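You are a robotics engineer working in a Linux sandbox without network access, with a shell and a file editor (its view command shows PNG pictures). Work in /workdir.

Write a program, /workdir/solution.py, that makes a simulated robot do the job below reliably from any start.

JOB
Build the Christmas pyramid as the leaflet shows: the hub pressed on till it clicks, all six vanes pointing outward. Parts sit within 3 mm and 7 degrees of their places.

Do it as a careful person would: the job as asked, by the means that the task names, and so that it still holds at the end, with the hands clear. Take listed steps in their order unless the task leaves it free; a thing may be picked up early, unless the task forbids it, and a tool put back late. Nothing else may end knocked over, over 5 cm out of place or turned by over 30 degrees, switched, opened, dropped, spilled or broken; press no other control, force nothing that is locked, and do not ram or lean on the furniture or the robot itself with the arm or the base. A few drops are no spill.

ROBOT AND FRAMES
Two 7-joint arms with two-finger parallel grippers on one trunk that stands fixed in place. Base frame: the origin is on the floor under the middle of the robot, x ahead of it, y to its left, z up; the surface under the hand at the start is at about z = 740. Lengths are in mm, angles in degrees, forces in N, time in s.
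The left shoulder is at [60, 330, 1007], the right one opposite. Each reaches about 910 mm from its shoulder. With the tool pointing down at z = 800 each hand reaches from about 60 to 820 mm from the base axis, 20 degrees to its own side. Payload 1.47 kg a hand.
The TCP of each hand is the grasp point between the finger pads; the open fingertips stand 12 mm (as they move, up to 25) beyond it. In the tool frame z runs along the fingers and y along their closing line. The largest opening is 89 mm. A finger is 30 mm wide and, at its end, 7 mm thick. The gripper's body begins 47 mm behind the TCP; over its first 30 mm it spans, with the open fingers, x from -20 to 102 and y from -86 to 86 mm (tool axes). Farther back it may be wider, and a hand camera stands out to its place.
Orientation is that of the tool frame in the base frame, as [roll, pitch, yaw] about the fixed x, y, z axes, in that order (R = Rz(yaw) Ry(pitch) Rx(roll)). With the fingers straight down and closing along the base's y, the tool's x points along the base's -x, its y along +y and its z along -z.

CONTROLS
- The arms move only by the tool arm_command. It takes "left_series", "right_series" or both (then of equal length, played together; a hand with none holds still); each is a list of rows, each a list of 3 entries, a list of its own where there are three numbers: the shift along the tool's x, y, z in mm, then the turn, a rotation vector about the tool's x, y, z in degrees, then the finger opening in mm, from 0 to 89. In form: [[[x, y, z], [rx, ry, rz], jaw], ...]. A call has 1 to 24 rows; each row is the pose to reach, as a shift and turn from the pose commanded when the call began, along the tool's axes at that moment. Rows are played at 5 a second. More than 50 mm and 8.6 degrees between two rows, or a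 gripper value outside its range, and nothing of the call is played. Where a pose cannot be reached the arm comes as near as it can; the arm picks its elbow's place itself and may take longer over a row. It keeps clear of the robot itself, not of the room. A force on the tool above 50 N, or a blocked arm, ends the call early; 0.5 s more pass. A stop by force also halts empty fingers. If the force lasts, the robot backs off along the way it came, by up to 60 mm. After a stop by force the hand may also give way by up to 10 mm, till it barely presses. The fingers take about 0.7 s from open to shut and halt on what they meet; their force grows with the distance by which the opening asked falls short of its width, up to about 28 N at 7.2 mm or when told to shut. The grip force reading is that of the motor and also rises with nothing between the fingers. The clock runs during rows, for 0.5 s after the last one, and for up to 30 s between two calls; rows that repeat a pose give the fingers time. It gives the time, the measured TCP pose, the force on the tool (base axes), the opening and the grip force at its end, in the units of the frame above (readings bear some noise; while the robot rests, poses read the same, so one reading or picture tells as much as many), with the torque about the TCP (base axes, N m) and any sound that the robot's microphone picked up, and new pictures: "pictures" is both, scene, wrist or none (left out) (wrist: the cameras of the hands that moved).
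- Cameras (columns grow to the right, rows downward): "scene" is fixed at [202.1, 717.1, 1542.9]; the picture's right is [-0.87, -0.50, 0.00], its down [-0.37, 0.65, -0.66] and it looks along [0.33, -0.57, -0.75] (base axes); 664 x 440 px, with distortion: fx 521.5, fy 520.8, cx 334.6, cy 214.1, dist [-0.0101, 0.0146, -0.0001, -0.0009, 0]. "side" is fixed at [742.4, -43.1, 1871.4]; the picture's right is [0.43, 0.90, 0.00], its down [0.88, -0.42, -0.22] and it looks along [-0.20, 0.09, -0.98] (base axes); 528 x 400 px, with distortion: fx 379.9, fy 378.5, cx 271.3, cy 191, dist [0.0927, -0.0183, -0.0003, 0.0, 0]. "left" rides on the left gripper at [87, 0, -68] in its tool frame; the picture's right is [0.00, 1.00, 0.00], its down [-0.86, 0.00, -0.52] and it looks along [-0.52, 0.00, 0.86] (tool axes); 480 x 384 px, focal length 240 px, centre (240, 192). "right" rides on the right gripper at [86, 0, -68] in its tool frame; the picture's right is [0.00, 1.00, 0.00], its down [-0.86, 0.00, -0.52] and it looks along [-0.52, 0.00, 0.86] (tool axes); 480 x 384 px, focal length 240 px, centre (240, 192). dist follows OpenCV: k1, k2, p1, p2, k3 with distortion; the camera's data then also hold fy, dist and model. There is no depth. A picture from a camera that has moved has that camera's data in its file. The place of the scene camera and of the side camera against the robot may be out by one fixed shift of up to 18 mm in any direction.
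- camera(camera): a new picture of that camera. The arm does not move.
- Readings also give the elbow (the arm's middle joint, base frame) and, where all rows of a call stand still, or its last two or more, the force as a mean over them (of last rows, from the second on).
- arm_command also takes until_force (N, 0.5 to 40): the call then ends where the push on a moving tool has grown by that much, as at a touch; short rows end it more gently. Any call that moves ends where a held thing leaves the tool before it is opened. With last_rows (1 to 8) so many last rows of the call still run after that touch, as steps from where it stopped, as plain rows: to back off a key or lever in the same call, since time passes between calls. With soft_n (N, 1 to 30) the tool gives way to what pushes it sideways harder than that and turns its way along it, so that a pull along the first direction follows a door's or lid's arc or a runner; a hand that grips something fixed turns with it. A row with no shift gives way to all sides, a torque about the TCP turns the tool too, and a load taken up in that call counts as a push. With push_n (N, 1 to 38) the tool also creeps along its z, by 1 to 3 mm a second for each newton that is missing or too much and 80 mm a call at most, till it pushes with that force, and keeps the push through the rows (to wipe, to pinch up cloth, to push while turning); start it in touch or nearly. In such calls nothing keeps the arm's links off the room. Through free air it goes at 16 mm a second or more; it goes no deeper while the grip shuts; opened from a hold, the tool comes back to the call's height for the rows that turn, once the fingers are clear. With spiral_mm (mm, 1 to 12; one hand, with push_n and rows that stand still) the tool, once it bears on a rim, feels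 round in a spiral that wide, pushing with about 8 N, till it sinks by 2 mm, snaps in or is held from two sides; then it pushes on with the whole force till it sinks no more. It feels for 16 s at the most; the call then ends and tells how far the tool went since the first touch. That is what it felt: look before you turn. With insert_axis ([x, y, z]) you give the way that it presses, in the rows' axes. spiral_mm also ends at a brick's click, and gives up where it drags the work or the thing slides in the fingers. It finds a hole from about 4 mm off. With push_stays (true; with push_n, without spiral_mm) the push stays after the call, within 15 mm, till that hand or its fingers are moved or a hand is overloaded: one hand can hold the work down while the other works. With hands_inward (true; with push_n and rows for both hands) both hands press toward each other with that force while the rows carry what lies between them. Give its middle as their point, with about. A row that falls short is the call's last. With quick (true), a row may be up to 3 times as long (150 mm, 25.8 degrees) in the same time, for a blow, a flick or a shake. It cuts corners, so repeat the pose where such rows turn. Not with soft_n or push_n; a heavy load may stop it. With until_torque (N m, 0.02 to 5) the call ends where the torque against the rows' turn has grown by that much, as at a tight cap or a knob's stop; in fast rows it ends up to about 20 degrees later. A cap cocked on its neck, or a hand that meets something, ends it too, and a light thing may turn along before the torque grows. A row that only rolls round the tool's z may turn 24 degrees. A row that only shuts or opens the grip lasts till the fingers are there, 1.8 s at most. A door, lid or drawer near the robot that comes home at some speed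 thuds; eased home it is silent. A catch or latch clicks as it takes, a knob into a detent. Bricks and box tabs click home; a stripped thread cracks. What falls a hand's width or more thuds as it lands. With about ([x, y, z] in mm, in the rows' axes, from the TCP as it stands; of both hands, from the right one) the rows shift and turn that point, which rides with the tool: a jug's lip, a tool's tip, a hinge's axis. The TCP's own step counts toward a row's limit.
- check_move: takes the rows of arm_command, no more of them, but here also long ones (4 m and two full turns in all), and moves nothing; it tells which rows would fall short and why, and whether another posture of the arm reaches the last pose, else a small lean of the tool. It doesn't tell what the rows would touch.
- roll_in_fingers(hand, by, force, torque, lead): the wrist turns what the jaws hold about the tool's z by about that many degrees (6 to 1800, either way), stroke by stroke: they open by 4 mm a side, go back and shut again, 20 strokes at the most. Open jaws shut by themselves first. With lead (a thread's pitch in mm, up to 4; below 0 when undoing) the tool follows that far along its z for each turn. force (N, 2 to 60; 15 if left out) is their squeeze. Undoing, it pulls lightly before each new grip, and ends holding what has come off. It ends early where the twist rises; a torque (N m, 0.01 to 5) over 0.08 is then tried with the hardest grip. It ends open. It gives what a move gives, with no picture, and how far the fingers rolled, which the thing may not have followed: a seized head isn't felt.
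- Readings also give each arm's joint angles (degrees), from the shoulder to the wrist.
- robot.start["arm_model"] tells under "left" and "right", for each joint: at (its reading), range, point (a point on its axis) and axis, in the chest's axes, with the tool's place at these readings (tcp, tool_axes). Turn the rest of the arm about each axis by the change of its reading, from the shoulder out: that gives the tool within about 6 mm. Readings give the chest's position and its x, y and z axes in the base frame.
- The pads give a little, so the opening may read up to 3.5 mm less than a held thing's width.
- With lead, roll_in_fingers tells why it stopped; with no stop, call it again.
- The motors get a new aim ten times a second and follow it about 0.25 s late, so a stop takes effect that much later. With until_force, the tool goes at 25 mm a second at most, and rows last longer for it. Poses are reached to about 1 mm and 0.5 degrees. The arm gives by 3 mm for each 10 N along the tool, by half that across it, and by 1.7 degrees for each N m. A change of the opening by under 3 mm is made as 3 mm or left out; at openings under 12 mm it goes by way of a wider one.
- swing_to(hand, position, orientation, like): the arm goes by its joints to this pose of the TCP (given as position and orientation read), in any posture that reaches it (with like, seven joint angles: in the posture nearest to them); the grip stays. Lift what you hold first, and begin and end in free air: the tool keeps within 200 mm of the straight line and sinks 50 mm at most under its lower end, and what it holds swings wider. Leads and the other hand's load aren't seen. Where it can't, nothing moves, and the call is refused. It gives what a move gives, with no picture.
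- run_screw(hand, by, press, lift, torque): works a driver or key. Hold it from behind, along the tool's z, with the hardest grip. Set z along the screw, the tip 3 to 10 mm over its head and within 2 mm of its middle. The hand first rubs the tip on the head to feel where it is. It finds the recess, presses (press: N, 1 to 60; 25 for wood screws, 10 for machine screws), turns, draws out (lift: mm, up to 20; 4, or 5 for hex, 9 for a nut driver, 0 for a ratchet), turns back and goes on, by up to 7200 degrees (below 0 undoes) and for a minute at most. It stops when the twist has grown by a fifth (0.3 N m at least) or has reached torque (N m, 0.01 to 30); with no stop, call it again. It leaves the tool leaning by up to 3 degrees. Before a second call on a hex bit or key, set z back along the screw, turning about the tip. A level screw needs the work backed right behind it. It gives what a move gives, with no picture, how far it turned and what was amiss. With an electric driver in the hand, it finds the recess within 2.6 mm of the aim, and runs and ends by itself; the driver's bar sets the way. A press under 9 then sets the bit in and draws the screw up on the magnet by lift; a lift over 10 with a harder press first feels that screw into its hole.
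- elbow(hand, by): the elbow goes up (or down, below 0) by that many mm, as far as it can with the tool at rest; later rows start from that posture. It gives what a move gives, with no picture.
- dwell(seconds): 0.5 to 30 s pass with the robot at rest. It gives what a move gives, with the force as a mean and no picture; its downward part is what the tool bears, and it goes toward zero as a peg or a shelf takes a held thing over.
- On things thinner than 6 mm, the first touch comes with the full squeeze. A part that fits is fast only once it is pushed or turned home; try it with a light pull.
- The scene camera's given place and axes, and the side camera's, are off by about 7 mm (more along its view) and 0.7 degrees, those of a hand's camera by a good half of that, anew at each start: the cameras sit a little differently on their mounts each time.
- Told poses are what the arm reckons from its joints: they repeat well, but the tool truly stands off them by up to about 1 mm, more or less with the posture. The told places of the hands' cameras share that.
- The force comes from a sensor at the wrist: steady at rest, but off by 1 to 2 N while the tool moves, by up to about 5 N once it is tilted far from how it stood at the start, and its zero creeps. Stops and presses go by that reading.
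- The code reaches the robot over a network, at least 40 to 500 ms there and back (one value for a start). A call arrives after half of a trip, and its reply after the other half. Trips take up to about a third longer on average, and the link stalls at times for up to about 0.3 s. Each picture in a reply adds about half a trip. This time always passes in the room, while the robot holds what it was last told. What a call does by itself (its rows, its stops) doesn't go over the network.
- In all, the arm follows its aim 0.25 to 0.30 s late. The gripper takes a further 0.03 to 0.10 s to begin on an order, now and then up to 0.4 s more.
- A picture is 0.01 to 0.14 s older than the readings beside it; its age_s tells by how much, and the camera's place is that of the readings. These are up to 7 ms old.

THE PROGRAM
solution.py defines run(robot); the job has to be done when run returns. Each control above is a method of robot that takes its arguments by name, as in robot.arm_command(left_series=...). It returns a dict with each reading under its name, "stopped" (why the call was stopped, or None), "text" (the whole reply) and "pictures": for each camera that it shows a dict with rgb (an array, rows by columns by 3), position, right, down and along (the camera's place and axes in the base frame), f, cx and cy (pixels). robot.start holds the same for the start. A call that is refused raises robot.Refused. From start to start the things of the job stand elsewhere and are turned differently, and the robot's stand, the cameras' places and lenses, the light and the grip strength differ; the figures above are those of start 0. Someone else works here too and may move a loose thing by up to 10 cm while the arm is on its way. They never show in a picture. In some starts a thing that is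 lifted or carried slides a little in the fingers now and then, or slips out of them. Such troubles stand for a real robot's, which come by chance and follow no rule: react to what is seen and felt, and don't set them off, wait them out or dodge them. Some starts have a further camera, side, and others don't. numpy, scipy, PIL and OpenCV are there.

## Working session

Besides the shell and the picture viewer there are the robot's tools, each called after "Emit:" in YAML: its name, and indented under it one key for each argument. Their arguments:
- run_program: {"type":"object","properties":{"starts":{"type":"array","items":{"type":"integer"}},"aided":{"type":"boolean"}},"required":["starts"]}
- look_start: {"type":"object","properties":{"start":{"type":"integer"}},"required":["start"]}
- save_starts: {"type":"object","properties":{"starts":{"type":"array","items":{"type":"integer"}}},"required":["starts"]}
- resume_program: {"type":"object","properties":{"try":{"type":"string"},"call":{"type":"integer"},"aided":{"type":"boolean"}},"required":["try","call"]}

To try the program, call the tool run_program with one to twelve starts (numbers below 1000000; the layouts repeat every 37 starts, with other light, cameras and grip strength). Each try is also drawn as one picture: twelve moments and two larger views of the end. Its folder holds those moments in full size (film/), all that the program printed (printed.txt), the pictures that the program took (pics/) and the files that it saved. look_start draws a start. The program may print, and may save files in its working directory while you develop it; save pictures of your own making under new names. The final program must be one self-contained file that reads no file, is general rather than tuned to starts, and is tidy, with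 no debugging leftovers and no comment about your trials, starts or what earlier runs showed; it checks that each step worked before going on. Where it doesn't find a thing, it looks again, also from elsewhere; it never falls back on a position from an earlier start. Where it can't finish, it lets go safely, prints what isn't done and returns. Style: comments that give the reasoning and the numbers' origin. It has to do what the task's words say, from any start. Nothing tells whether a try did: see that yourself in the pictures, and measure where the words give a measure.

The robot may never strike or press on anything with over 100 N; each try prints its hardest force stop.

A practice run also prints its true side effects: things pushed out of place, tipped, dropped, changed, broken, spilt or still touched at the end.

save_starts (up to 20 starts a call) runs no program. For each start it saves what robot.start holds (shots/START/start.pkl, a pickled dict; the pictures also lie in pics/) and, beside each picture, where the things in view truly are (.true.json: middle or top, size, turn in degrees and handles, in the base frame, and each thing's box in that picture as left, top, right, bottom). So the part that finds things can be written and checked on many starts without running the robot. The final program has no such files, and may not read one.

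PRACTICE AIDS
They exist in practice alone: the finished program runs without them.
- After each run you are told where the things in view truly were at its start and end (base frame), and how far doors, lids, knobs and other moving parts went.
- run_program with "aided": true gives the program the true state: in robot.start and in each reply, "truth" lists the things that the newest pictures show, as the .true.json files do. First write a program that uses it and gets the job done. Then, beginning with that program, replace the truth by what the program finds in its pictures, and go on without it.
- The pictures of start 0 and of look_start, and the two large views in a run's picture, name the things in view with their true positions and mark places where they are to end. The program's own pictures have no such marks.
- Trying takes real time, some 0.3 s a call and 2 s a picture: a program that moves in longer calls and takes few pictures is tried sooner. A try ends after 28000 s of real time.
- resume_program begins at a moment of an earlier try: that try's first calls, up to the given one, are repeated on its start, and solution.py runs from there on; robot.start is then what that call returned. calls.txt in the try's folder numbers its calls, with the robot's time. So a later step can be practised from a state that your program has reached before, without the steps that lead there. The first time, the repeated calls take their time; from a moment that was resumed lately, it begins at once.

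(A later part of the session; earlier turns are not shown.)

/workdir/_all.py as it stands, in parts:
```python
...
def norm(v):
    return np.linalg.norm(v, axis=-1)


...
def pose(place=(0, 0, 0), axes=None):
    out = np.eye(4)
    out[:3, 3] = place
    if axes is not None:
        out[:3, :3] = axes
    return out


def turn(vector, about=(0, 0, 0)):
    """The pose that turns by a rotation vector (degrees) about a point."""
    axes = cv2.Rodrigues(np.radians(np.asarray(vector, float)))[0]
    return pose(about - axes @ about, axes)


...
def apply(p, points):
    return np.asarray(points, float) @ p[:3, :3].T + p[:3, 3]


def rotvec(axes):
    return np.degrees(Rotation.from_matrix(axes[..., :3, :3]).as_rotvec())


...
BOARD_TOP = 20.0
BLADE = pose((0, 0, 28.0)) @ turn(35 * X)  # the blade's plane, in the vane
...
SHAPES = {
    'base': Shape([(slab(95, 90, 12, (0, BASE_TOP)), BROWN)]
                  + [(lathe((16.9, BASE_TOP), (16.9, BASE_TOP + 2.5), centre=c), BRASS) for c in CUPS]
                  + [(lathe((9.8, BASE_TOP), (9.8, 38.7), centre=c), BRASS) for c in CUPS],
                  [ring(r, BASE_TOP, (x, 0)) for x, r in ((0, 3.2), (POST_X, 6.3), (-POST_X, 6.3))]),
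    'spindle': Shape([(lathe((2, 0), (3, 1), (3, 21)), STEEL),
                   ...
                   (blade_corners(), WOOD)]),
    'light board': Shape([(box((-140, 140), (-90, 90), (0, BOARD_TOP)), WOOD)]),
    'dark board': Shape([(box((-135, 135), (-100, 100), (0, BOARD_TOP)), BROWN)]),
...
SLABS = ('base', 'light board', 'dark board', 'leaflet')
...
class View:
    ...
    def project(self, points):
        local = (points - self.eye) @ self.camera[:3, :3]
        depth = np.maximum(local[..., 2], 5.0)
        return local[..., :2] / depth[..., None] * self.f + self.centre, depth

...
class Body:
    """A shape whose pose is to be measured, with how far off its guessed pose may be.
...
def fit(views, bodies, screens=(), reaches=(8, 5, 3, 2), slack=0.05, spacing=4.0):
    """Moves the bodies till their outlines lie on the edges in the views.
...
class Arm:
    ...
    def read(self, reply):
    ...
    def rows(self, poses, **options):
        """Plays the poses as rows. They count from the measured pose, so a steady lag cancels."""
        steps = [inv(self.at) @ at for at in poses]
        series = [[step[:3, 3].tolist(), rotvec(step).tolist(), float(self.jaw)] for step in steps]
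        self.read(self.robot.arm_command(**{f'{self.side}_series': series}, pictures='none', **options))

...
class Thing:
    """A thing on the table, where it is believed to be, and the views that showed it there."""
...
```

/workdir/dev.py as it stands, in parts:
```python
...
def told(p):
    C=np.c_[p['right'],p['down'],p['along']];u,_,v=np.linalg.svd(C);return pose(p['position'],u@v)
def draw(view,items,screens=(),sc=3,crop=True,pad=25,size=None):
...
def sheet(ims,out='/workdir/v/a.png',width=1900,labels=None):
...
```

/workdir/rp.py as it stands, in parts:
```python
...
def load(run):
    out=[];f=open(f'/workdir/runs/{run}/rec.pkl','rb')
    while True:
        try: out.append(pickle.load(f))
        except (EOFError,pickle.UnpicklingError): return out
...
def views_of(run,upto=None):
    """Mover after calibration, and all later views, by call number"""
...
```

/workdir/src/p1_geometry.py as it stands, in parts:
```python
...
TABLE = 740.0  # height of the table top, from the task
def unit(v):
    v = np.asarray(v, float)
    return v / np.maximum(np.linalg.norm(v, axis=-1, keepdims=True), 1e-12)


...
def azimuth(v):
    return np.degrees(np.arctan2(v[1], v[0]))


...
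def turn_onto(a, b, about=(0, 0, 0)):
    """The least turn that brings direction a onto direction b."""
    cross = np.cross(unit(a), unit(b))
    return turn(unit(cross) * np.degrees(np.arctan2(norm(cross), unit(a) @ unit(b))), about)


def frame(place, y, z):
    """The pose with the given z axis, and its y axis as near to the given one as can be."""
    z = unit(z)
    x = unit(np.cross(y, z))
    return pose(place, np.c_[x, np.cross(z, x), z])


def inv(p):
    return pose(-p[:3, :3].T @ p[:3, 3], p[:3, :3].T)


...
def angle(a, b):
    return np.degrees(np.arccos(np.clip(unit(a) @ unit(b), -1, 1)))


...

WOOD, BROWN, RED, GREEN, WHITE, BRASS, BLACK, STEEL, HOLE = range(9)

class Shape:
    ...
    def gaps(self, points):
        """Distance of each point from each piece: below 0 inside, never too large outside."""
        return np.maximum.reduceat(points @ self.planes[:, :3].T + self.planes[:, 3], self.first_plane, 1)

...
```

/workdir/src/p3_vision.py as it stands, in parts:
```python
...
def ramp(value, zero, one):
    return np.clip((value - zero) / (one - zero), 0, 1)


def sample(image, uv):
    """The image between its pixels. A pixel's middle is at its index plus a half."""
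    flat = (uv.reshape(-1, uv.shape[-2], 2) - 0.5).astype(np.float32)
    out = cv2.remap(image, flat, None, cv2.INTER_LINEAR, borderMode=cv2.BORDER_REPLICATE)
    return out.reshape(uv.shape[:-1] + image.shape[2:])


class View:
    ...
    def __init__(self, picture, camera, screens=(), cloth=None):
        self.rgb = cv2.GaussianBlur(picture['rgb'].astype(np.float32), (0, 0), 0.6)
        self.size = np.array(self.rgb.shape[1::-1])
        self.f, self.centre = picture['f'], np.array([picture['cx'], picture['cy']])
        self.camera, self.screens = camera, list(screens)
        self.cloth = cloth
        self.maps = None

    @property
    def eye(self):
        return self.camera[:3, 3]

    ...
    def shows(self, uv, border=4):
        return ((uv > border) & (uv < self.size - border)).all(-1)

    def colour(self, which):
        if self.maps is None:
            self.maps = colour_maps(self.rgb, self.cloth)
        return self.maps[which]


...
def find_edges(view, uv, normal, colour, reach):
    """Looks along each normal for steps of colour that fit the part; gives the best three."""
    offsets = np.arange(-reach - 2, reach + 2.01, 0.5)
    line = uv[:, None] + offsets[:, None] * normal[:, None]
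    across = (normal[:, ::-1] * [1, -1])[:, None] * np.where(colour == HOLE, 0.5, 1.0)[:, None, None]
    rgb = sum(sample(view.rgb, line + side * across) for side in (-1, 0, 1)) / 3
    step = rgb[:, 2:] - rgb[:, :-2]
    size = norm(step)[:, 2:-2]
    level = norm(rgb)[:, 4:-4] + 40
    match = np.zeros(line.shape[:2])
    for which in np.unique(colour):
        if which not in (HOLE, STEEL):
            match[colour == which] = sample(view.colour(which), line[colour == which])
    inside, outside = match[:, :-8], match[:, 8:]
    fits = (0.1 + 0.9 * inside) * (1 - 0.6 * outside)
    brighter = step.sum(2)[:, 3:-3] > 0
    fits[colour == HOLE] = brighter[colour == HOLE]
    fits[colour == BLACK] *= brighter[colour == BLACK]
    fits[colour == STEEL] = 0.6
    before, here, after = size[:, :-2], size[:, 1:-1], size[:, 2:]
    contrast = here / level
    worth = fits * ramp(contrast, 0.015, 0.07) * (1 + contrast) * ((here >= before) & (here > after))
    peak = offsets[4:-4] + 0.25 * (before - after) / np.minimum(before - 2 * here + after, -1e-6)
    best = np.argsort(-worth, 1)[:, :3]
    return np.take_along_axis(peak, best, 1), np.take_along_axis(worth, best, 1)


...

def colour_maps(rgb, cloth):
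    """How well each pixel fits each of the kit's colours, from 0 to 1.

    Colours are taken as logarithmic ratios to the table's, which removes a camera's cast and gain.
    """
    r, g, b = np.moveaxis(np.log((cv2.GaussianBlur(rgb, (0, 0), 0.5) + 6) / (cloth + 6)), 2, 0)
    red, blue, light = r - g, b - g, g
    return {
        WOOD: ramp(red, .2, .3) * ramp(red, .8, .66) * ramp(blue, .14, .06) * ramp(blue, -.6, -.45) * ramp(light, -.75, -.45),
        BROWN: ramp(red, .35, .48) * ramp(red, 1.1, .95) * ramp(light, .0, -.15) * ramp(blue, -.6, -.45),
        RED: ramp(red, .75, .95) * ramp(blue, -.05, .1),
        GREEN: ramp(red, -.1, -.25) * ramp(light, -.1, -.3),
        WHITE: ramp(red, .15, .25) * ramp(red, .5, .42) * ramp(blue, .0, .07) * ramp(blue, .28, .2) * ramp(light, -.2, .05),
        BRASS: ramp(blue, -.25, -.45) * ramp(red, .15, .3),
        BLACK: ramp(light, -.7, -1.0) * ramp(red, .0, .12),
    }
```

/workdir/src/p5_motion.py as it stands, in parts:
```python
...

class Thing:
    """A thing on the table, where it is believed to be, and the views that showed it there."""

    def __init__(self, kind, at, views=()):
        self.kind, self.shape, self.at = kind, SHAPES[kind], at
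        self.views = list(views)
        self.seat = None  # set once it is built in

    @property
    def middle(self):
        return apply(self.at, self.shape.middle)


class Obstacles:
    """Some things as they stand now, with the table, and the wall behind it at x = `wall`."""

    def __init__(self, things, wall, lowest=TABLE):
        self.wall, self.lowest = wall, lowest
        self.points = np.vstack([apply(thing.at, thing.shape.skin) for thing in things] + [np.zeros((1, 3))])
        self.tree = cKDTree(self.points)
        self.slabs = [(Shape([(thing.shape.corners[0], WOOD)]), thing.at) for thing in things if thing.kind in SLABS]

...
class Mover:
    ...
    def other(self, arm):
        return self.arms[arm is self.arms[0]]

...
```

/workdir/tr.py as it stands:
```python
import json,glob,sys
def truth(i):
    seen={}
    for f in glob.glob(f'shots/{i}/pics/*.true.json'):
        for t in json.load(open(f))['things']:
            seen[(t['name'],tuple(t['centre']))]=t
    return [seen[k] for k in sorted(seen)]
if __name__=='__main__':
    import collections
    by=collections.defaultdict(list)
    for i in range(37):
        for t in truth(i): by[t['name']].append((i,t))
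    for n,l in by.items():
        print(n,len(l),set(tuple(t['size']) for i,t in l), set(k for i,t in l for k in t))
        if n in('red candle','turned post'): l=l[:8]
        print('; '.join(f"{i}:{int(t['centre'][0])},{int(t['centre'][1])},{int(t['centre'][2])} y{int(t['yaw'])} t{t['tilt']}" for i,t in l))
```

View /workdir/v/a.png

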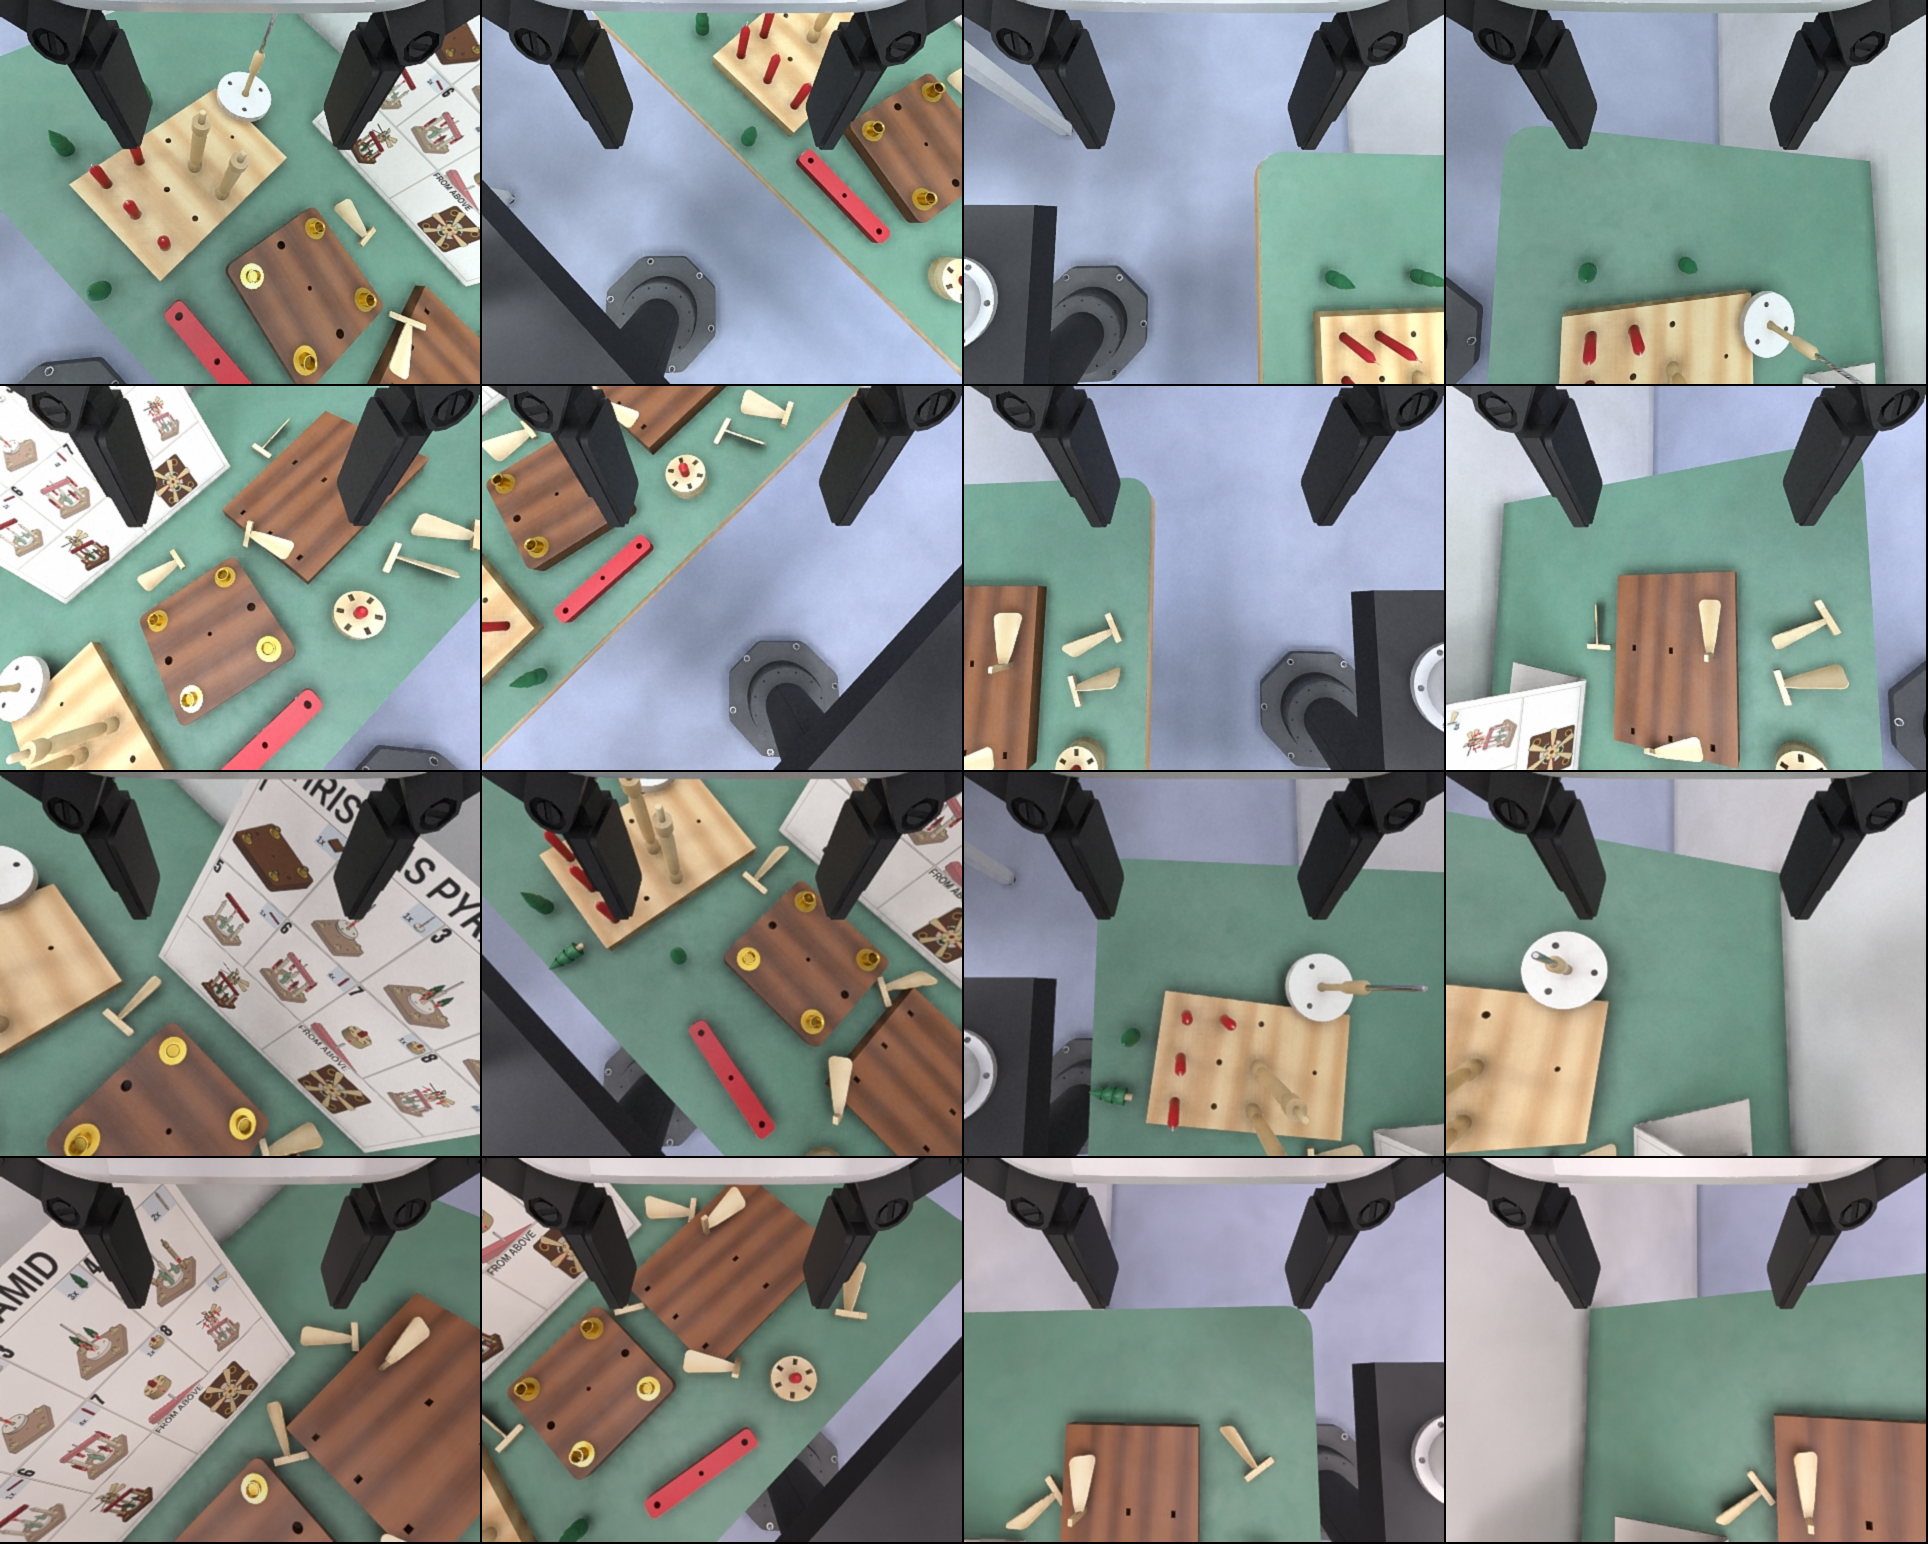

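```bash
cd /workdir; cat > t3.py <<'E'
from rp import *
import collections
D=collections.defaultdict(list)
K={'pyramid base':'base','platter spindle':'spindle','little fir':'fir','turned post':'post','red bridge bar':'bar','red candle':'candle','wooden vane':'vane'}
H={'base':40,'spindle':186,'fir':60,'post':154,'bar':16,'candle':72}
def lying(c,yaw,s):
    return pose(c)@turn(yaw*Z)@turn(-8*Y)@turn(s*86*X)@pose((-36.5,0,-24))
for run in sorted(glob.glob('runs/006*')):
    run=run[5:];i=int(run[9:])%37;m,vs=views_of(run);vs=list(vs.values())[2:];T=[]
    for t in truth(i):
        k=K[t['name']]
        if k=='vane':
            if abs(t['centre'][2]-749)<1:
                bs=[fit(vs,[Body(SHAPES['vane'],lying(t['centre'],t['yaw'],s),[3,3,3,5,5,5])],slack=.5)[0] for s in(1,-1)]
                b=max(bs,key=lambda b:b.support)
                if b.support>.75: T.append(Thing(k,b.at))
        elif t['tilt']<3: T.append(Thing(k,pose(np.array(t['centre'])-H[k]/2*Z)@turn(t['yaw']*Z)))
    c=[t for t in truth(i) if t['name']=='red candle'];yaw=c[0]['yaw']
    ctr=np.mean([t['centre'] for t in c],0);A=turn((yaw+90)*Z)
    T.append(Thing('light board',pose([*(ctr-apply(A,(-86.25,15,0)))[:2],740])@A))
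    for v in vs:
        L=np.log((v.rgb+6)/(v.cloth+6));F=np.dstack([L[...,0]-L[...,1],L[...,2]-L[...,1],L[...,1]])
        lab=np.zeros(v.size[::-1],np.uint8);names=['bg']
        pcs=[(t,k) for t in T for k in range(len(t.shape.corners))]
        pcs.sort(key=lambda p:-1e4*(p[0].kind in SLABS and p[1]==0)-norm(apply(p[0].at,p[0].shape.centres[p[1]])-v.eye))
        for t,k in pcs:
            uv,d=v.project(apply(t.at,t.shape.corners[k]));nm=t.kind+str(t.shape.colours[k])
            if nm not in names: names.append(nm)
            if d.min()>30: cv2.fillConvexPoly(lab,cv2.convexHull((uv*16-8).astype(np.int32)),names.index(nm),8,4)
        lab[cv2.dilate((v.rgb.max(2)<45).astype(np.uint8),np.ones((5,5)))>0]=255;lab[235:]=255
        for j,nm in enumerate(names):
            mk=cv2.erode((lab==j).astype(np.uint8),np.ones((3,3)))>0;f=F[mk]
            if len(f): D[nm].append(f[np.random.permutation(len(f))[:300]])
ims=[]
for nm in sorted(D):
    f=np.vstack(D[nm]);print(nm,len(f),np.percentile(f,[3,15,50,85,97],axis=0).T.round(2).tolist())
    a=np.histogram2d(-f[:,1],f[:,0],bins=(150,230),range=[[-.5,1],[-.7,1.6]])[0];b=np.histogram2d(-f[:,2],f[:,0],bins=(150,230),range=[[-1,2],[-.7,1.6]])[0]
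    im=np.vstack([a,b]);im=cv2.applyColorMap((np.log1p(im)/np.log1p(im.max())*255).astype(np.uint8),cv2.COLORMAP_JET)
    im[:,20::50]=128;im[0::50]=128;ims.append(im)
sheet(ims,labels=sorted(D),width=1700)
E
time python t3.py
```

```text
bar2 10987 [[0.29, 0.82, 1.04, 1.25, 1.4], [0.0, 0.11, 0.18, 0.21, 0.25], [-1.45, -0.89, -0.55, -0.35, -0.19]]
base1 15600 [[0.37, 0.49, 0.53, 0.58, 0.6], [-0.22, -0.13, -0.06, -0.01, 0.02], [-1.13, -0.56, -0.4, -0.29, -0.21]]
base5 14400 [[0.24, 0.29, 0.44, 0.57, 0.67], [-1.85, -1.18, -0.65, -0.33, -0.08], [-0.85, -0.43, 0.01, 0.36, 0.5]]
bg 28800 [[-0.04, -0.01, 0.2, 0.28, 0.57], [-0.12, -0.02, 0.01, 0.18, 0.24], [-0.89, -0.39, -0.04, 0.12, 0.36]]
candle2 11182 [[0.4, 0.49, 1.24, 1.53, 1.61], [-0.22, -0.15, -0.06, 0.14, 0.22], [-1.43, -1.32, -1.14, -0.1, 0.13]]
fir3 11668 [[-0.55, -0.5, -0.41, -0.26, -0.06], [-0.32, -0.3, -0.27, -0.2, -0.08], [-0.77, -0.66, -0.51, -0.38, -0.23]]
light board0 17052 [[0.23, 0.32, 0.4, 0.44, 0.45], [-0.25, -0.18, -0.14, -0.11, -0.07], [-0.61, -0.12, 0.16, 0.27, 0.32]]
post0 11177 [[0.35, 0.39, 0.42, 0.45, 0.47], [-0.28, -0.25, -0.21, -0.15, -0.09], [-0.36, -0.22, -0.09, 0.06, 0.21]]
spindle0 5222 [[0.25, 0.32, 0.36, 0.39, 0.4], [-0.2, -0.17, -0.13, -0.06, 0.04], [-0.16, -0.08, 0.01, 0.14, 0.26]]
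spindle4 8700 [[0.19, 0.21, 0.25, 0.27, 0.32], [0.01, 0.04, 0.09, 0.12, 0.16], [-0.08, 0.27, 0.38, 0.44, 0.48]]
spindle7 3006 [[0.0, 0.07, 0.21, 0.28, 0.33], [-0.11, -0.05, 0.06, 0.13, 0.16], [-0.5, -0.39, -0.23, -0.02, 0.35]]
vane0 14721 [[0.22, 0.28, 0.34, 0.37, 0.39], [-0.16, -0.13, -0.09, -0.05, -0.0], [-0.23, 0.02, 0.19, 0.31, 0.38]]
real	0m8.779s
user	0m8.757s
sys	0m0.200s
```

View /workdir/v/a.png

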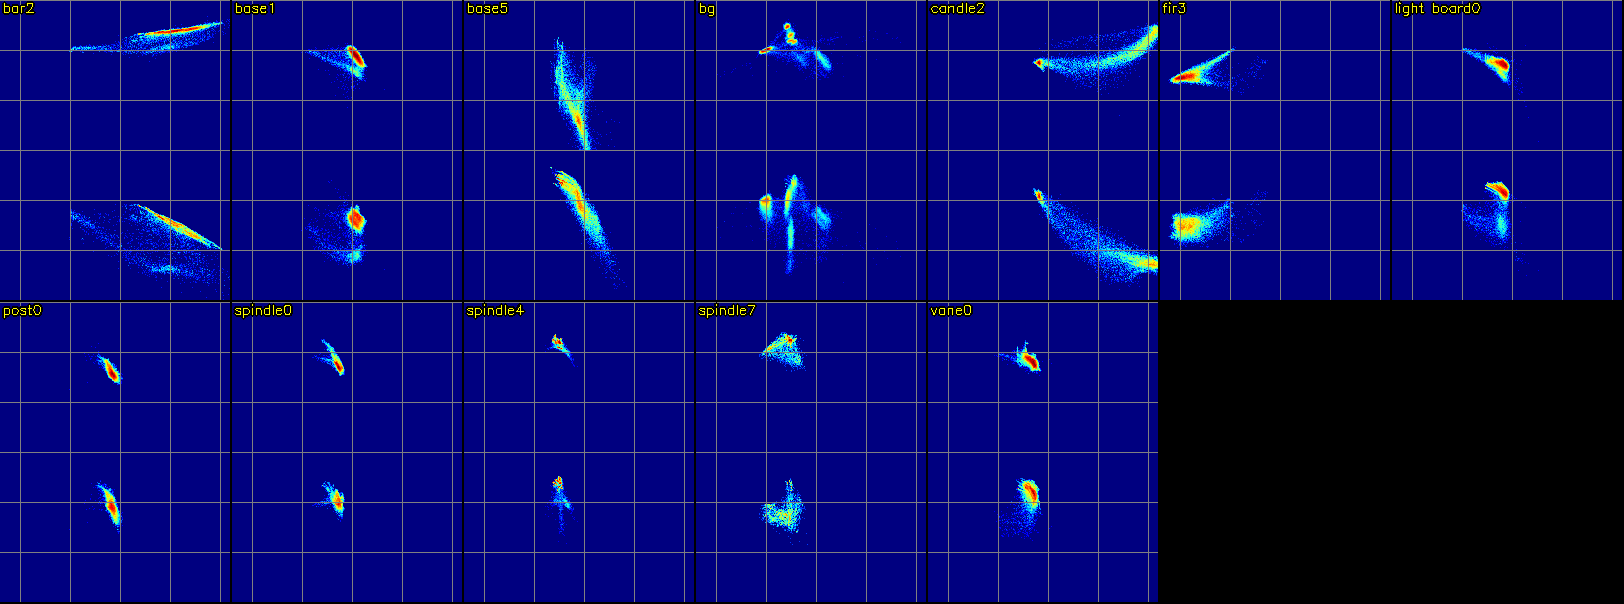

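```bash
cd /workdir; python - <<'E'
s=open('src/p3_vision.py').read()
s=s[:s.index("def colour_maps")]+'''def colour_map(rgb, cloth, which):
    """How well each pixel fits one of the kit's colours, from 0 to 255.

    Colours are taken as logarithmic ratios to the table's, which removes a camera's cast and gain.
    The bounds lie halfway between the ranges that the kit's colours take in light and in shade.
    """
    r, light, b = np.moveaxis(np.log((rgb + 6) / (cloth + 6).astype(np.float32)), 2, 0)
    red, blue = r - light, b - light
    darkwood = ramp(blue + 1.15 * red, .40, .47)
    factors = {
        WOOD: lambda: (ramp(red, .14, .24), 1 - darkwood, ramp(blue, .04, -.01), ramp(blue, -.44, -.34), ramp(light, -.85, -.6)),
        BROWN: lambda: (ramp(red, .3, .42), ramp(red + .8 * blue, .72, .62), ramp(blue, -.42, -.32),
                        np.maximum(darkwood, ramp(light, -.6, -.8))),
        RED: lambda: (ramp(red + .8 * blue, .6, .8),),
        GREEN: lambda: (ramp(red, -.12, -.28),),
        WHITE: lambda: (ramp(red, .12, .18), ramp(red, .42, .35), ramp(blue, -.02, .03), ramp(blue, .23, .18), ramp(light, -.6, -.3)),
        BRASS: lambda: (ramp(blue, -.26, -.42), ramp(red, .1, .2)),
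        BLACK: lambda: (ramp(light, -.7, -1.0), ramp(red, .0, .12)),
        CLOTH: lambda: (ramp(np.abs(red), .14, .07), ramp(np.abs(blue), .14, .07)),
    }
    return (255 * np.prod(factors[which](), 0)).astype(np.uint8)

'''
s=s.replace('''        self.maps = None
''','''        self.maps = {}
''').replace('''        if self.maps is None:
            self.maps = colour_maps(self.rgb, self.cloth)
        return self.maps[which]
''','''        if which not in self.maps:
            self.maps[which] = colour_map(self.rgb, self.cloth, which)
        return self.maps[which]

    def mask(self, pieces, grow=0):
        """Which pixels the convex pieces cover, each given by its corners in the base frame."""
        covered = np.zeros(self.size[::-1], np.uint8)
        for corners in pieces:
            uv, depth = self.project(corners)
            if depth.max() > 10:
                cv2.fillConvexPoly(covered, cv2.convexHull((uv * 4 - 2).astype(np.int32)), 1, shift=2)
        return cv2.dilate(covered, np.ones((2 * grow + 1,) * 2, np.uint8)) > 0

    @cached_property
    def screened(self):
        """Which pixels the robot hides. The gripper's own housing fills the last 22 rows."""
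        out = self.mask([apply(at, corners) for shape, at in self.screens for corners in shape.corners], 3)
        out[-22:] = True
        return out
''').replace("sample(view.colour(which), line[colour == which])","sample(view.colour(which), line[colour == which]) / 255")
s=s.replace('''def sample(image, uv):
    """The image between its pixels. A pixel's middle is at its index plus a half."""
    flat = (uv.reshape(-1, uv.shape[-2], 2) - 0.5).astype(np.float32)
    out = cv2.remap(image, flat, None, cv2.INTER_LINEAR, borderMode=cv2.BORDER_REPLICATE)
''','''def sample(image, uv, border=cv2.BORDER_REPLICATE):
    """The image between its pixels. A pixel's middle is at its index plus a half."""
    flat = (uv.reshape(-1, uv.shape[-2], 2) - 0.5).astype(np.float32)
    out = cv2.remap(image, flat, None, cv2.INTER_LINEAR, borderMode=border)
''')
open('src/p3_vision.py','w').write(s)
s=open('src/p1_geometry.py').read().replace("STEEL, HOLE = range(9)","STEEL, CLOTH, HOLE = range(10)")
s+='''
class Thing:
    """A thing on the table, where it is believed to be, and the views that showed it there."""

    def __init__(self, kind, at, views=()):
        self.kind, self.shape, self.at = kind, SHAPES[kind], at
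        self.views = list(views)
        self.seat = None  # set once it is built in

    @property
    def middle(self):
        return apply(self.at, self.shape.middle)

    @property
    def tilt(self):
        return angle(self.at[:3, 2], Z)

    def pieces(self):
        return [apply(self.at, corners) for corners in self.shape.corners]

'''
open('src/p1_geometry.py','w').write(s)
s=open('src/p5_motion.py').read()
s=s[:s.index("class Thing:")]+s[s.index("class Obstacles"):]
open('src/p5_motion.py','w').write(s)
E
cat > src/p3b_search.py <<'E'

# ---------------------------------------------------------------------------------------------
# Finding things
# ---------------------------------------------------------------------------------------------

# The colour by which each part is sought, and the turns about its own z that leave it the same.
MAIN_COLOUR = {'spindle': WHITE, 'hub': WOOD, 'bar': RED, 'post': WOOD, 'candle': RED, 'fir': GREEN, 'vane': WOOD}
PERIOD = {'base': 180, 'spindle': 120, 'hub': 60, 'bar': 180, 'post': 0, 'candle': 0, 'fir': 0, 'vane': 360}


def screens_of(things, *without):
    return [(thing.shape, thing.at) for thing in things if thing not in without]


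def evidence(view, colour, things=()):
    """+1 where the colour shows, -1 where it doesn't, 0 where something known accounts for the pixel."""
    known = [piece for thing in things for piece, own in zip(thing.pieces(), thing.shape.colours)
             if thing.kind not in SLABS or own in (colour, WHITE, BRASS)]
    out = view.colour(colour) / np.float32(127.5) - 1
    out[view.screened | view.mask(known, 3)] = 0
    return out


def from_above(views, maps, grid):
    """The mean of the views' maps at a level grid of points, drawn toward 0 where few views tell."""
    total, weight = np.zeros((2, *grid.shape[:2]), np.float32)
    for view, image in zip(views, maps):
        uv, depth = view.project(grid)
        seen = sample(image, uv, cv2.BORDER_CONSTANT) * (depth > 50)
        total += seen
        weight += np.abs(seen)
    return total / (weight + 0.7)


def level_grid(bounds, step, z):
    (x0, y0), (x1, y1) = bounds
    return np.stack(np.broadcast_arrays(*np.ix_(np.arange(x0, x1, step), np.arange(y0, y1, step)), z), -1)


def find_table(views):
    """The corners (near right, far left) of the green table top, as far as the views show it."""
    grid = level_grid(((100, -1000), (1500, 1000)), 8, TABLE)
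    green = from_above(views, [evidence(view, CLOTH) for view in views], grid) > 0.3
    green = grid[ndimage.binary_opening(green, np.ones((5, 5)))][:, :2]
    return np.array([green.min(0), green.max(0)]) if len(green) > 500 else None


def find_slab(kind, views, things, table):
    """Finds one of the large flat things: its colours within its outline, and not around it."""
    shape, step = SHAPES[kind], 4
    grid = level_grid(table + [[-20], [20]], step, TABLE + (5 if kind == 'leaflet' else BOARD_TOP))
    pieces = {colour: np.flatnonzero(shape.colours == colour)[-4:] for colour in set(shape.colours)}
    plans = {colour: from_above(views, [evidence(view, colour, things) for view in views], grid) for colour in pieces}
    size = step * int(norm(shape.points[:, :2]).max() / step + 5)
    square = level_grid(((-size, -size), (size + 1, size + 1)), step, 0.0)
    kernels = {}
    for colour, chosen in pieces.items():
        gap = np.min([shape.gaps(square.reshape(-1, 3) + shape.centres[k, 2] * Z)[:, k] for k in chosen], 0)
        inside, around = gap < 0, (gap > 3) & (gap < 16)
        kernels[colour] = (inside / inside.sum() - around / around.sum()).reshape(square.shape[:2]) / 2 / len(pieces)
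    best = (0.35, None)
    for yaw in (range(-45, 46, 3) if kind == 'leaflet' else range(0, 180, 3)):
        spin = cv2.getRotationMatrix2D((size / step, size / step), yaw, 1)
        score = sum(cv2.filter2D(plans[colour], -1, cv2.warpAffine(kernel, spin, kernel.shape), borderType=cv2.BORDER_CONSTANT)
                    for colour, kernel in kernels.items())
        if score.max() > best[0]:
            best = (score.max(), pose((*grid.reshape(-1, 3)[score.argmax(), :2], TABLE)) @ turn(yaw * Z))
    if best[1] is None:
        return None
    # The base is nearly square, so only its edges and holes tell which way it is turned.
    bodies = [fit(views, [Body(shape, best[1] @ turn(yaw * Z), (8, 8, 0.5, 0.1, 0.1, 3))], screens_of(things),
                  reaches=(10, 6, 3, 2), slack=0.5, spacing=6)[0] for yaw in ((0, 90) if kind == 'base' else (0,))]
    found = Thing(kind, max(bodies, key=lambda body: body.support).at, views)
    found.quality = (best[0], [body.support for body in bodies])
    return found


@lru_cache(maxsize=None)
def patches(kind):
    """Even samples of the part's surface in its main colour, with normals as long as their share of it."""
    shape, random = SHAPES[kind], np.random.default_rng(0)
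    hulls = [hull for hull, colour in zip(shape.hulls, shape.colours) if colour == MAIN_COLOUR[kind]]
    corners = np.vstack([hull.points[hull.simplices] for hull in hulls])
    normals = np.vstack([hull.equations[:, :3] for hull in hulls])
    areas = norm(np.cross(corners[:, 1] - corners[:, 0], corners[:, 2] - corners[:, 0]))
    chosen = random.choice(len(areas), 3000, p=areas / areas.sum())
    points = (corners[chosen] * random.dirichlet((1, 1, 1), len(chosen))[..., None]).sum(1)
    outside = shape.gaps(points + 0.3 * normals[chosen]).min(1) > 0
    points, normals = points[outside], normals[chosen][outside]
    keep, far = [0], np.inf
    while len(keep) < 110:
        far = np.minimum(far, norm(points - points[keep[-1]]) + 4 * norm(normals - normals[keep[-1]]))
        keep.append(far.argmax())
    return points[keep], normals[keep] * 4 / len(keep)


@lru_cache(maxsize=None)
def attitudes(kind):
    """Orientations to try for a part: upright and lying ones, and random ones for all the rest."""
    lying = {'vane': [turn(-8 * Y) @ turn(way * 86 * X) for way in (1, -1)]}.get(kind, [turn(90 * X)])
    resting = [turn(yaw * Z) @ rest for rest in [np.eye(4), *lying] for yaw in range(0, 360, 8)]
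    anyhow = Rotation.random(3000 if kind == 'vane' else 300, random_state=0).as_matrix()
    return np.vstack([np.array(resting)[:, :3, :3], anyhow])


def cover(kind, axes, places, views, maps):
    """For many poses, how much of the part's colour the part would cover, less the rest that it would."""
    points, normals = patches(kind)
    turned = axes.transpose(0, 2, 1)
    world = points @ turned + places[:, None]
    score = 0
    for view, image in zip(views, maps):
        facing = np.maximum((unit(view.eye - world[:, 0])[:, None] @ axes)[:, 0] @ normals.T, 0)
        score = score + (facing * sample(image, view.project(world)[0], cv2.BORDER_CONSTANT)).sum(1)
    sunk = TABLE - 3 - world[..., 2].min(1)
    return score / len(views) - 0.03 * np.maximum(sunk, 0)


def best_views(views, point, count):
    """The views that show a point largest, from directions that differ."""
    shown = []
    for view in views:
        uv, depth = view.project(point)
        if depth > 50 and view.shows(uv, 10) and not view.screened[int(uv[1]), int(uv[0])]:
            shown.append(view)
    chosen = []
    while shown and len(chosen) < count:
        chosen.append(min(shown, key=lambda view: norm(view.eye - point) * (
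            1 + sum(ramp(angle(view.eye - point, other.eye - point), 30, 0) for other in chosen))))
        shown.remove(chosen[-1])
    return chosen


def guesses_at(kind, point, views, maps):
    """A few unlike poses in which the part would best cover the patch of its colour at a point."""
    random, points = np.random.default_rng(0), patches(kind)[0]
    middle = points.mean(0)
    axes = attitudes(kind)
    places = point - axes @ middle
    for keep, tries, size in ((120, 8, 9), (60, 12, 6), (30, 16, 3), (20, 16, 2), (20, 0, 0)):
        scores = cover(kind, axes, places, views, maps).reshape(-1, len(axes) if keep == 120 else 1)
        if keep == 120:
            order = np.argsort(-scores[0])[:keep]
        else:
            scores = scores.reshape(parents, -1)
            order = (scores.argmax(1) + np.arange(parents) * scores.shape[1])[np.argsort(-scores.max(1))[:keep]]
        axes, places, parents = axes[order], places[order], len(order)
        jitter = random.normal(size=(2, parents, tries + 1, 3)) * size * (np.arange(tries + 1) > 0)[:, None]
        centres = np.repeat(places + axes @ middle, tries + 1, 0) + jitter[0].reshape(-1, 3) * (1, 1, 0.6)
        axes = Rotation.from_rotvec(jitter[1].reshape(-1, 3), degrees=True).as_matrix() @ np.repeat(axes, tries + 1, 0)
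        places = centres - axes @ middle
    found = []
    for at in map(pose, places, axes):
        if all(differ(kind, at, other) > 7 for other in found):
            found.append(at)
    return found[:4]


def differ(kind, a, b):
    """How far the part's ends are apart in two poses, its likeness under turns left aside."""
    marks = {'vane': ((0, 0, 0), (0, 0, 48), (75, 0, 28))}.get(kind, np.outer((0, SHAPES[kind].points[:, 2].max()), Z))
    if kind == 'bar':
        marks = np.array([(90, 0, 8), (-90, 0, 8)])
        return min(norm(apply(a, marks) - apply(b, marks[::way])).max() for way in (1, -1))
    return norm(apply(a, marks) - apply(b, marks)).max()


def look_alikes(kind, at):
    """The poses that may be mistaken for this one: end over end, or turned by part of a period."""
    shape = SHAPES[kind]
    if kind == 'vane':
        return [at @ turn(180 * X, BLADE[:3, 3])]
    if kind in ('spindle', 'hub'):
        return [at @ turn(yaw * Z) for yaw in range(15, PERIOD[kind], 15)]
    return [at @ turn(90 * X, shape.middle)] if kind == 'bar' else [at @ turn(180 * X, shape.middle)]


def upright(at, about):
    return turn_onto(at[:3, 2], Z, apply(at, about)) @ at


def best_fit(kind, guesses, views, screens):
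    """Fits each guess to the edges, then the best one's look-alikes, and returns the best body."""
    shape = SHAPES[kind]

    def fitted(at, reaches):
        if kind == 'bar' and at[2, 2] < 0:
            at = at @ turn(180 * X, shape.middle)
        standing = angle(at[:3, 2], Z) < 7
        tilt = 1.0 if standing else 8
        body = Body(shape, upright(at, shape.middle) if standing else at, (4, 4, 4, tilt, tilt, 10 if PERIOD[kind] else 0.1))
        return fit(views, [body], screens, reaches, slack=0.4, spacing=3)[0]

    best = max((fitted(at, (6, 4, 2)) for at in guesses), key=merit)
    if best.support > 0.35:
        best = max((fitted(at, (5, 3, 2)) for at in [best.at, *look_alikes(kind, best.at)]), key=merit)
    return best


def merit(body):
    return body.support * body.length / (body.length + 30)


def find_parts(kind, count, views, things, bounds, top=TABLE + 60):
    """Finds up to `count` more parts of a kind within bounds, starting from patches of their colour."""
    found, colour = [], MAIN_COLOUR[kind]
    maps = {view: evidence(view, colour, things) for view in views}
    grids = np.array([level_grid(bounds, 4, z) for z in np.arange(TABLE + 6, top, 8)])
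    grown = [cv2.dilate(image, np.ones((3, 3))) for image in maps.values()]
    solid = ramp(np.array([from_above(views, grown, grid) for grid in grids]), 0.2, 0.6)
    size = {'spindle': 20, 'hub': 16}.get(kind, 7)
    peaks = ndimage.gaussian_filter(solid, (0.7, size / 4, size / 4), mode='constant')
    for _ in range(count + 8):
        if len(found) == count or peaks.max() < 0.1:
            break
        point = grids.reshape(-1, 3)[peaks.argmax()]
        peaks[norm(grids - point) < 2.5 * size] = 0
        near = best_views(views, point, 4)
        if not near:
            continue
        body = best_fit(kind, guesses_at(kind, point, near, [maps[view] for view in near]), near, screens_of(things + found))
        covered = cover(kind, body.at[None, :3, :3], body.at[None, :3, 3], near, [maps[view] for view in near])[0]
        TRACE.append((kind, point, body, covered, len(near)))
        if merit(body) > 0.55 and covered > 0.2:
            found.append(Thing(kind, body.at, near))
            for view, image in maps.items():
                image[view.mask(found[-1].pieces(), 2)] = 0
            nearby = norm(grids - found[-1].middle) < found[-1].shape.radius + 40
            peaks[nearby] *= found[-1].shape.gaps(apply(inv(body.at), grids[nearby] * (1, 1, 0) + point * Z)).min(1) > 12
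    return found

TRACE = []
E
cat > t4.py <<'E'
from rp import *
K={'pyramid base':'base','platter spindle':'spindle','little fir':'fir','turned post':'post','red bridge bar':'bar','red candle':'candle','wooden vane':'vane'}
ims=[]
for run in sorted(glob.glob('runs/006*'))[int(sys.argv[1]):int(sys.argv[2])]:
    run=run[5:];i=int(run[9:])%37;m,vs=views_of(run);vs=list(vs.values());t0=time.time();TRACE.clear()
    print(run,find_table(vs[:2]).ravel(),end=' ');table=find_table(vs);print(table.ravel());T=[]
    for k in('leaflet','base','dark board','light board'):
        t=find_slab(k,vs,T,table)
        if t: T.append(t);print('  ',k,t.at[:3,3],round(azimuth(t.at[:3,0]),1),np.round(t.quality[0],2),np.round(t.quality[1],2),end='')
        else: print('NO',k)
    print(' %.1fs'%(time.time()-t0))
    for k,n in(('spindle',1),('hub',1),('bar',1),('candle',4),('fir',3),('vane',6)):
        t0=time.time();f=find_parts(k,n,vs,T,table);T+=f
        tr=[t for t in truth(i) if K[t['name']]==k]
        print('  ',k,len(f),'%.1fs'%(time.time()-t0),[round(min([norm(t.middle-u['centre']) for t in f]+[99]),1).__float__() for u in tr],' '.join('%.2f/%.2f'%(merit(b),c) for kk,p,b,c,nn in TRACE if kk==k))
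    for v in(vs[2],vs[3],vs[6],vs[7]): ims.append(draw(v,screens_of(T),sc=1,crop=False))
sheet(ims,width=1930)
E
python t4.py 0 3
```

```text
006_start37 [ 348. -544. 1036.  640.] [ 348. -544. 1044.  640.]
NO leaflet
   base [606.01  76.34 741.1 ] 86.0 0.65 [0.94 0.35]   dark board [ 616.78 -234.26  739.82] 90.1 0.77 [0.82]   light board [521.44 339.9  739.89] 175.5 0.72 [0.8] 1.8s
   spindle 0 2.4s [99.0] 0.26/1.45 0.36/1.21 0.25/1.24 0.23/0.89 0.24/1.24 0.18/1.23 0.21/0.95 0.15/1.15 0.18/1.25
   hub 1 0.6s [] 0.95/0.89
   bar 1 0.5s [22.8] 0.58/0.66
   candle 0 1.7s [99.0, 99.0, 99.0, 99.0] 0.55/0.15 0.63/0.07 0.74/0.16 0.70/0.11 0.70/0.18 0.41/0.14 0.43/0.15 0.75/0.16 0.74/0.13 0.69/0.12 0.28/-0.24 0.64/0.10
   fir 3 2.1s [1.9, 3.3, 3.3] 0.80/0.16 0.83/0.47 0.59/0.41 0.54/0.19 0.48/0.18 0.79/0.18 0.68/0.19 0.69/0.22
   vane 6 2.6s [2.6, 4.1, 1.8, 3.9] 0.90/1.03 0.54/0.26 0.56/0.54 0.47/0.58 0.51/0.39 0.57/0.40 0.86/0.82 0.83/0.97 0.71/0.25
006_start38 [ 500. -648. 1188.  544.] [ 500. -648. 1196.  544.]
NO leaflet
   base [717.03 -41.56 740.39] 77.6 0.62 [0.95 0.38]   dark board [ 768.58 -334.83  739.46] 90.0 0.62 [0.92]   light board [717.53 210.04 740.16] -0.0 0.64 [0.9] 2.0s
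   spindle 0 2.6s [99.0] 0.35/1.33 0.31/1.18 0.43/1.05 0.28/1.08 0.48/1.24 0.22/1.13 0.27/1.46 0.25/1.01 0.28/1.33
   hub 1 0.6s [] 0.95/0.60
   bar 1 0.5s [19.0] 0.56/0.67
   candle 4 1.2s [5.2, 1.9, 0.6, 0.6] 0.55/0.20 0.86/0.42 0.89/0.44 0.84/0.26 0.89/0.50
   fir 3 0.9s [1.1, 1.1, 1.3] 0.85/0.60 0.90/0.71 0.86/0.65
   vane 5 4.2s [0.7, 2.4, 1.5, 99.0] 0.87/1.02 0.91/0.92 0.58/0.41 0.47/-0.24 0.86/0.58 0.93/1.03 0.47/-0.15 0.49/-0.02 0.49/-0.18 0.55/0.05 0.62/-0.13 0.52/-0.01 0.29/-0.22 0.46/-0.24
006_start39 [ 284. -648.  940.  544.] [ 244. -640.  940.  544.]
NO leaflet
   base [536.78  -6.86 740.97] 158.3 0.68 [0.95 0.38]   dark board [ 515.76 -334.2   740.52] 89.9 0.67 [0.97]   light board [477.4  235.52 739.77] 174.9 0.68 [0.83] 1.9s
   spindle 0 2.1s [99.0] 0.24/1.25 0.21/1.20 0.41/1.16 0.21/1.16 0.23/1.33 0.23/1.17 0.20/1.16 0.26/1.33 0.19/1.13
   hub 1 0.3s [] 0.97/0.90
   bar 1 0.4s [30.5] 0.57/0.68
   candle 4 1.4s [59.6, 2.5, 5.1, 2.1] 0.60/0.28 0.76/0.22 0.79/0.14 0.79/0.33 0.67/0.10 0.68/0.12 0.72/0.07 0.73/0.03 0.73/0.23
   fir 3 1.0s [1.4, 2.3, 4.2] 0.84/0.43 0.88/0.56 0.89/0.65
   vane 6 2.8s [4.2, 3.6, 7.9, 99.0] 0.76/0.86 0.91/0.73 0.55/0.36 0.84/0.79 0.51/0.02 0.44/-0.02 0.75/0.75 0.63/0.08 0.44/0.36 0.83/0.67
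```

```bash
cd /workdir; cat > t3.py <<'E'
from rp import *
ims=[]
for run in('006_start37','006_start48'):
    m,vs=views_of(run);vs=list(vs.values());table=find_table(vs);g=level_grid(table+[[-20],[20]],4,745.)
    for c in(WHITE,WOOD,BROWN,RED,GREEN,CLOTH):
        ims.append(cv2.cvtColor(((from_above(vs,[evidence(v,c) for v in vs],g)+1)*127).astype(np.uint8)[::-1,::-1],8))
    rec=load(run);M={}
    for n,(nm,k,r,_) in enumerate(rec):
        if nm=='camera':
            s=k['camera'];p=r['pictures'][s];T=pose(last[s+'_position'],Rotation.from_euler('xyz',last[s+'_orientation'],degrees=True).as_matrix());mm=inv(T)@told(p);M.setdefault(s,mm);d=inv(M[s])@mm
            print(s,d[:3,3],rotvec(d),p['age_s'],p['along'])
        else: last=r
sheet(ims,width=1930)
E
python t3.py | head -14
```

```text
left [0. 0. 0.] [0. 0. 0.] 0.033 [ 0.52 -0.   -0.86]
right [0. 0. 0.] [0. 0. 0.] 0.027 [ 0.52 -0.   -0.86]
left [0. 0. 0.] [0. 0. 0.] 0.048 [ 0.52 -0.   -0.86]
right [0. 0. 0.] [0. 0. 0.] 0.032 [ 0.52 -0.   -0.86]
left [0. 0. 0.] [0. 0. 0.] 0.02 [ 0.52 -0.   -0.86]
right [0. 0. 0.] [0. 0. 0.] 0.037 [ 0.52 -0.   -0.86]
left [ 1.21 -0.71  0.44] [-0.32 -0.08 -0.09] 0.018 [ 0.39  0.06 -0.92]
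left [-0.55 -0.3  -0.21] [ 0.01  0.04 -0.02] 0.03 [ 0.15  0.06 -0.99]
left [-0.6  -1.6  -0.41] [-0.05  0.04  0.04] 0.021 [ 0.09  0.1  -0.99]
left [-0.2  -1.09 -0.11] [ 0.03 -0.02 -0.04] 0.045 [ 0.33  0.1  -0.94]
right [-0.95  0.84  0.2 ] [0.04 0.16 0.04] 0.033 [ 0.33 -0.09 -0.94]
right [-0.51  1.49  0.37] [ 0.23 -0.37 -0.07] 0.032 [ 0.14 -0.06 -0.99]
right [-0.88  0.6   0.05] [-0.01  0.01 -0.  ] 0.048 [ 0.08 -0.09 -0.99]
right [-0.73  0.93  0.06] [-0.01  0.01  0.01] 0.015 [ 0.33 -0.09 -0.94]
```

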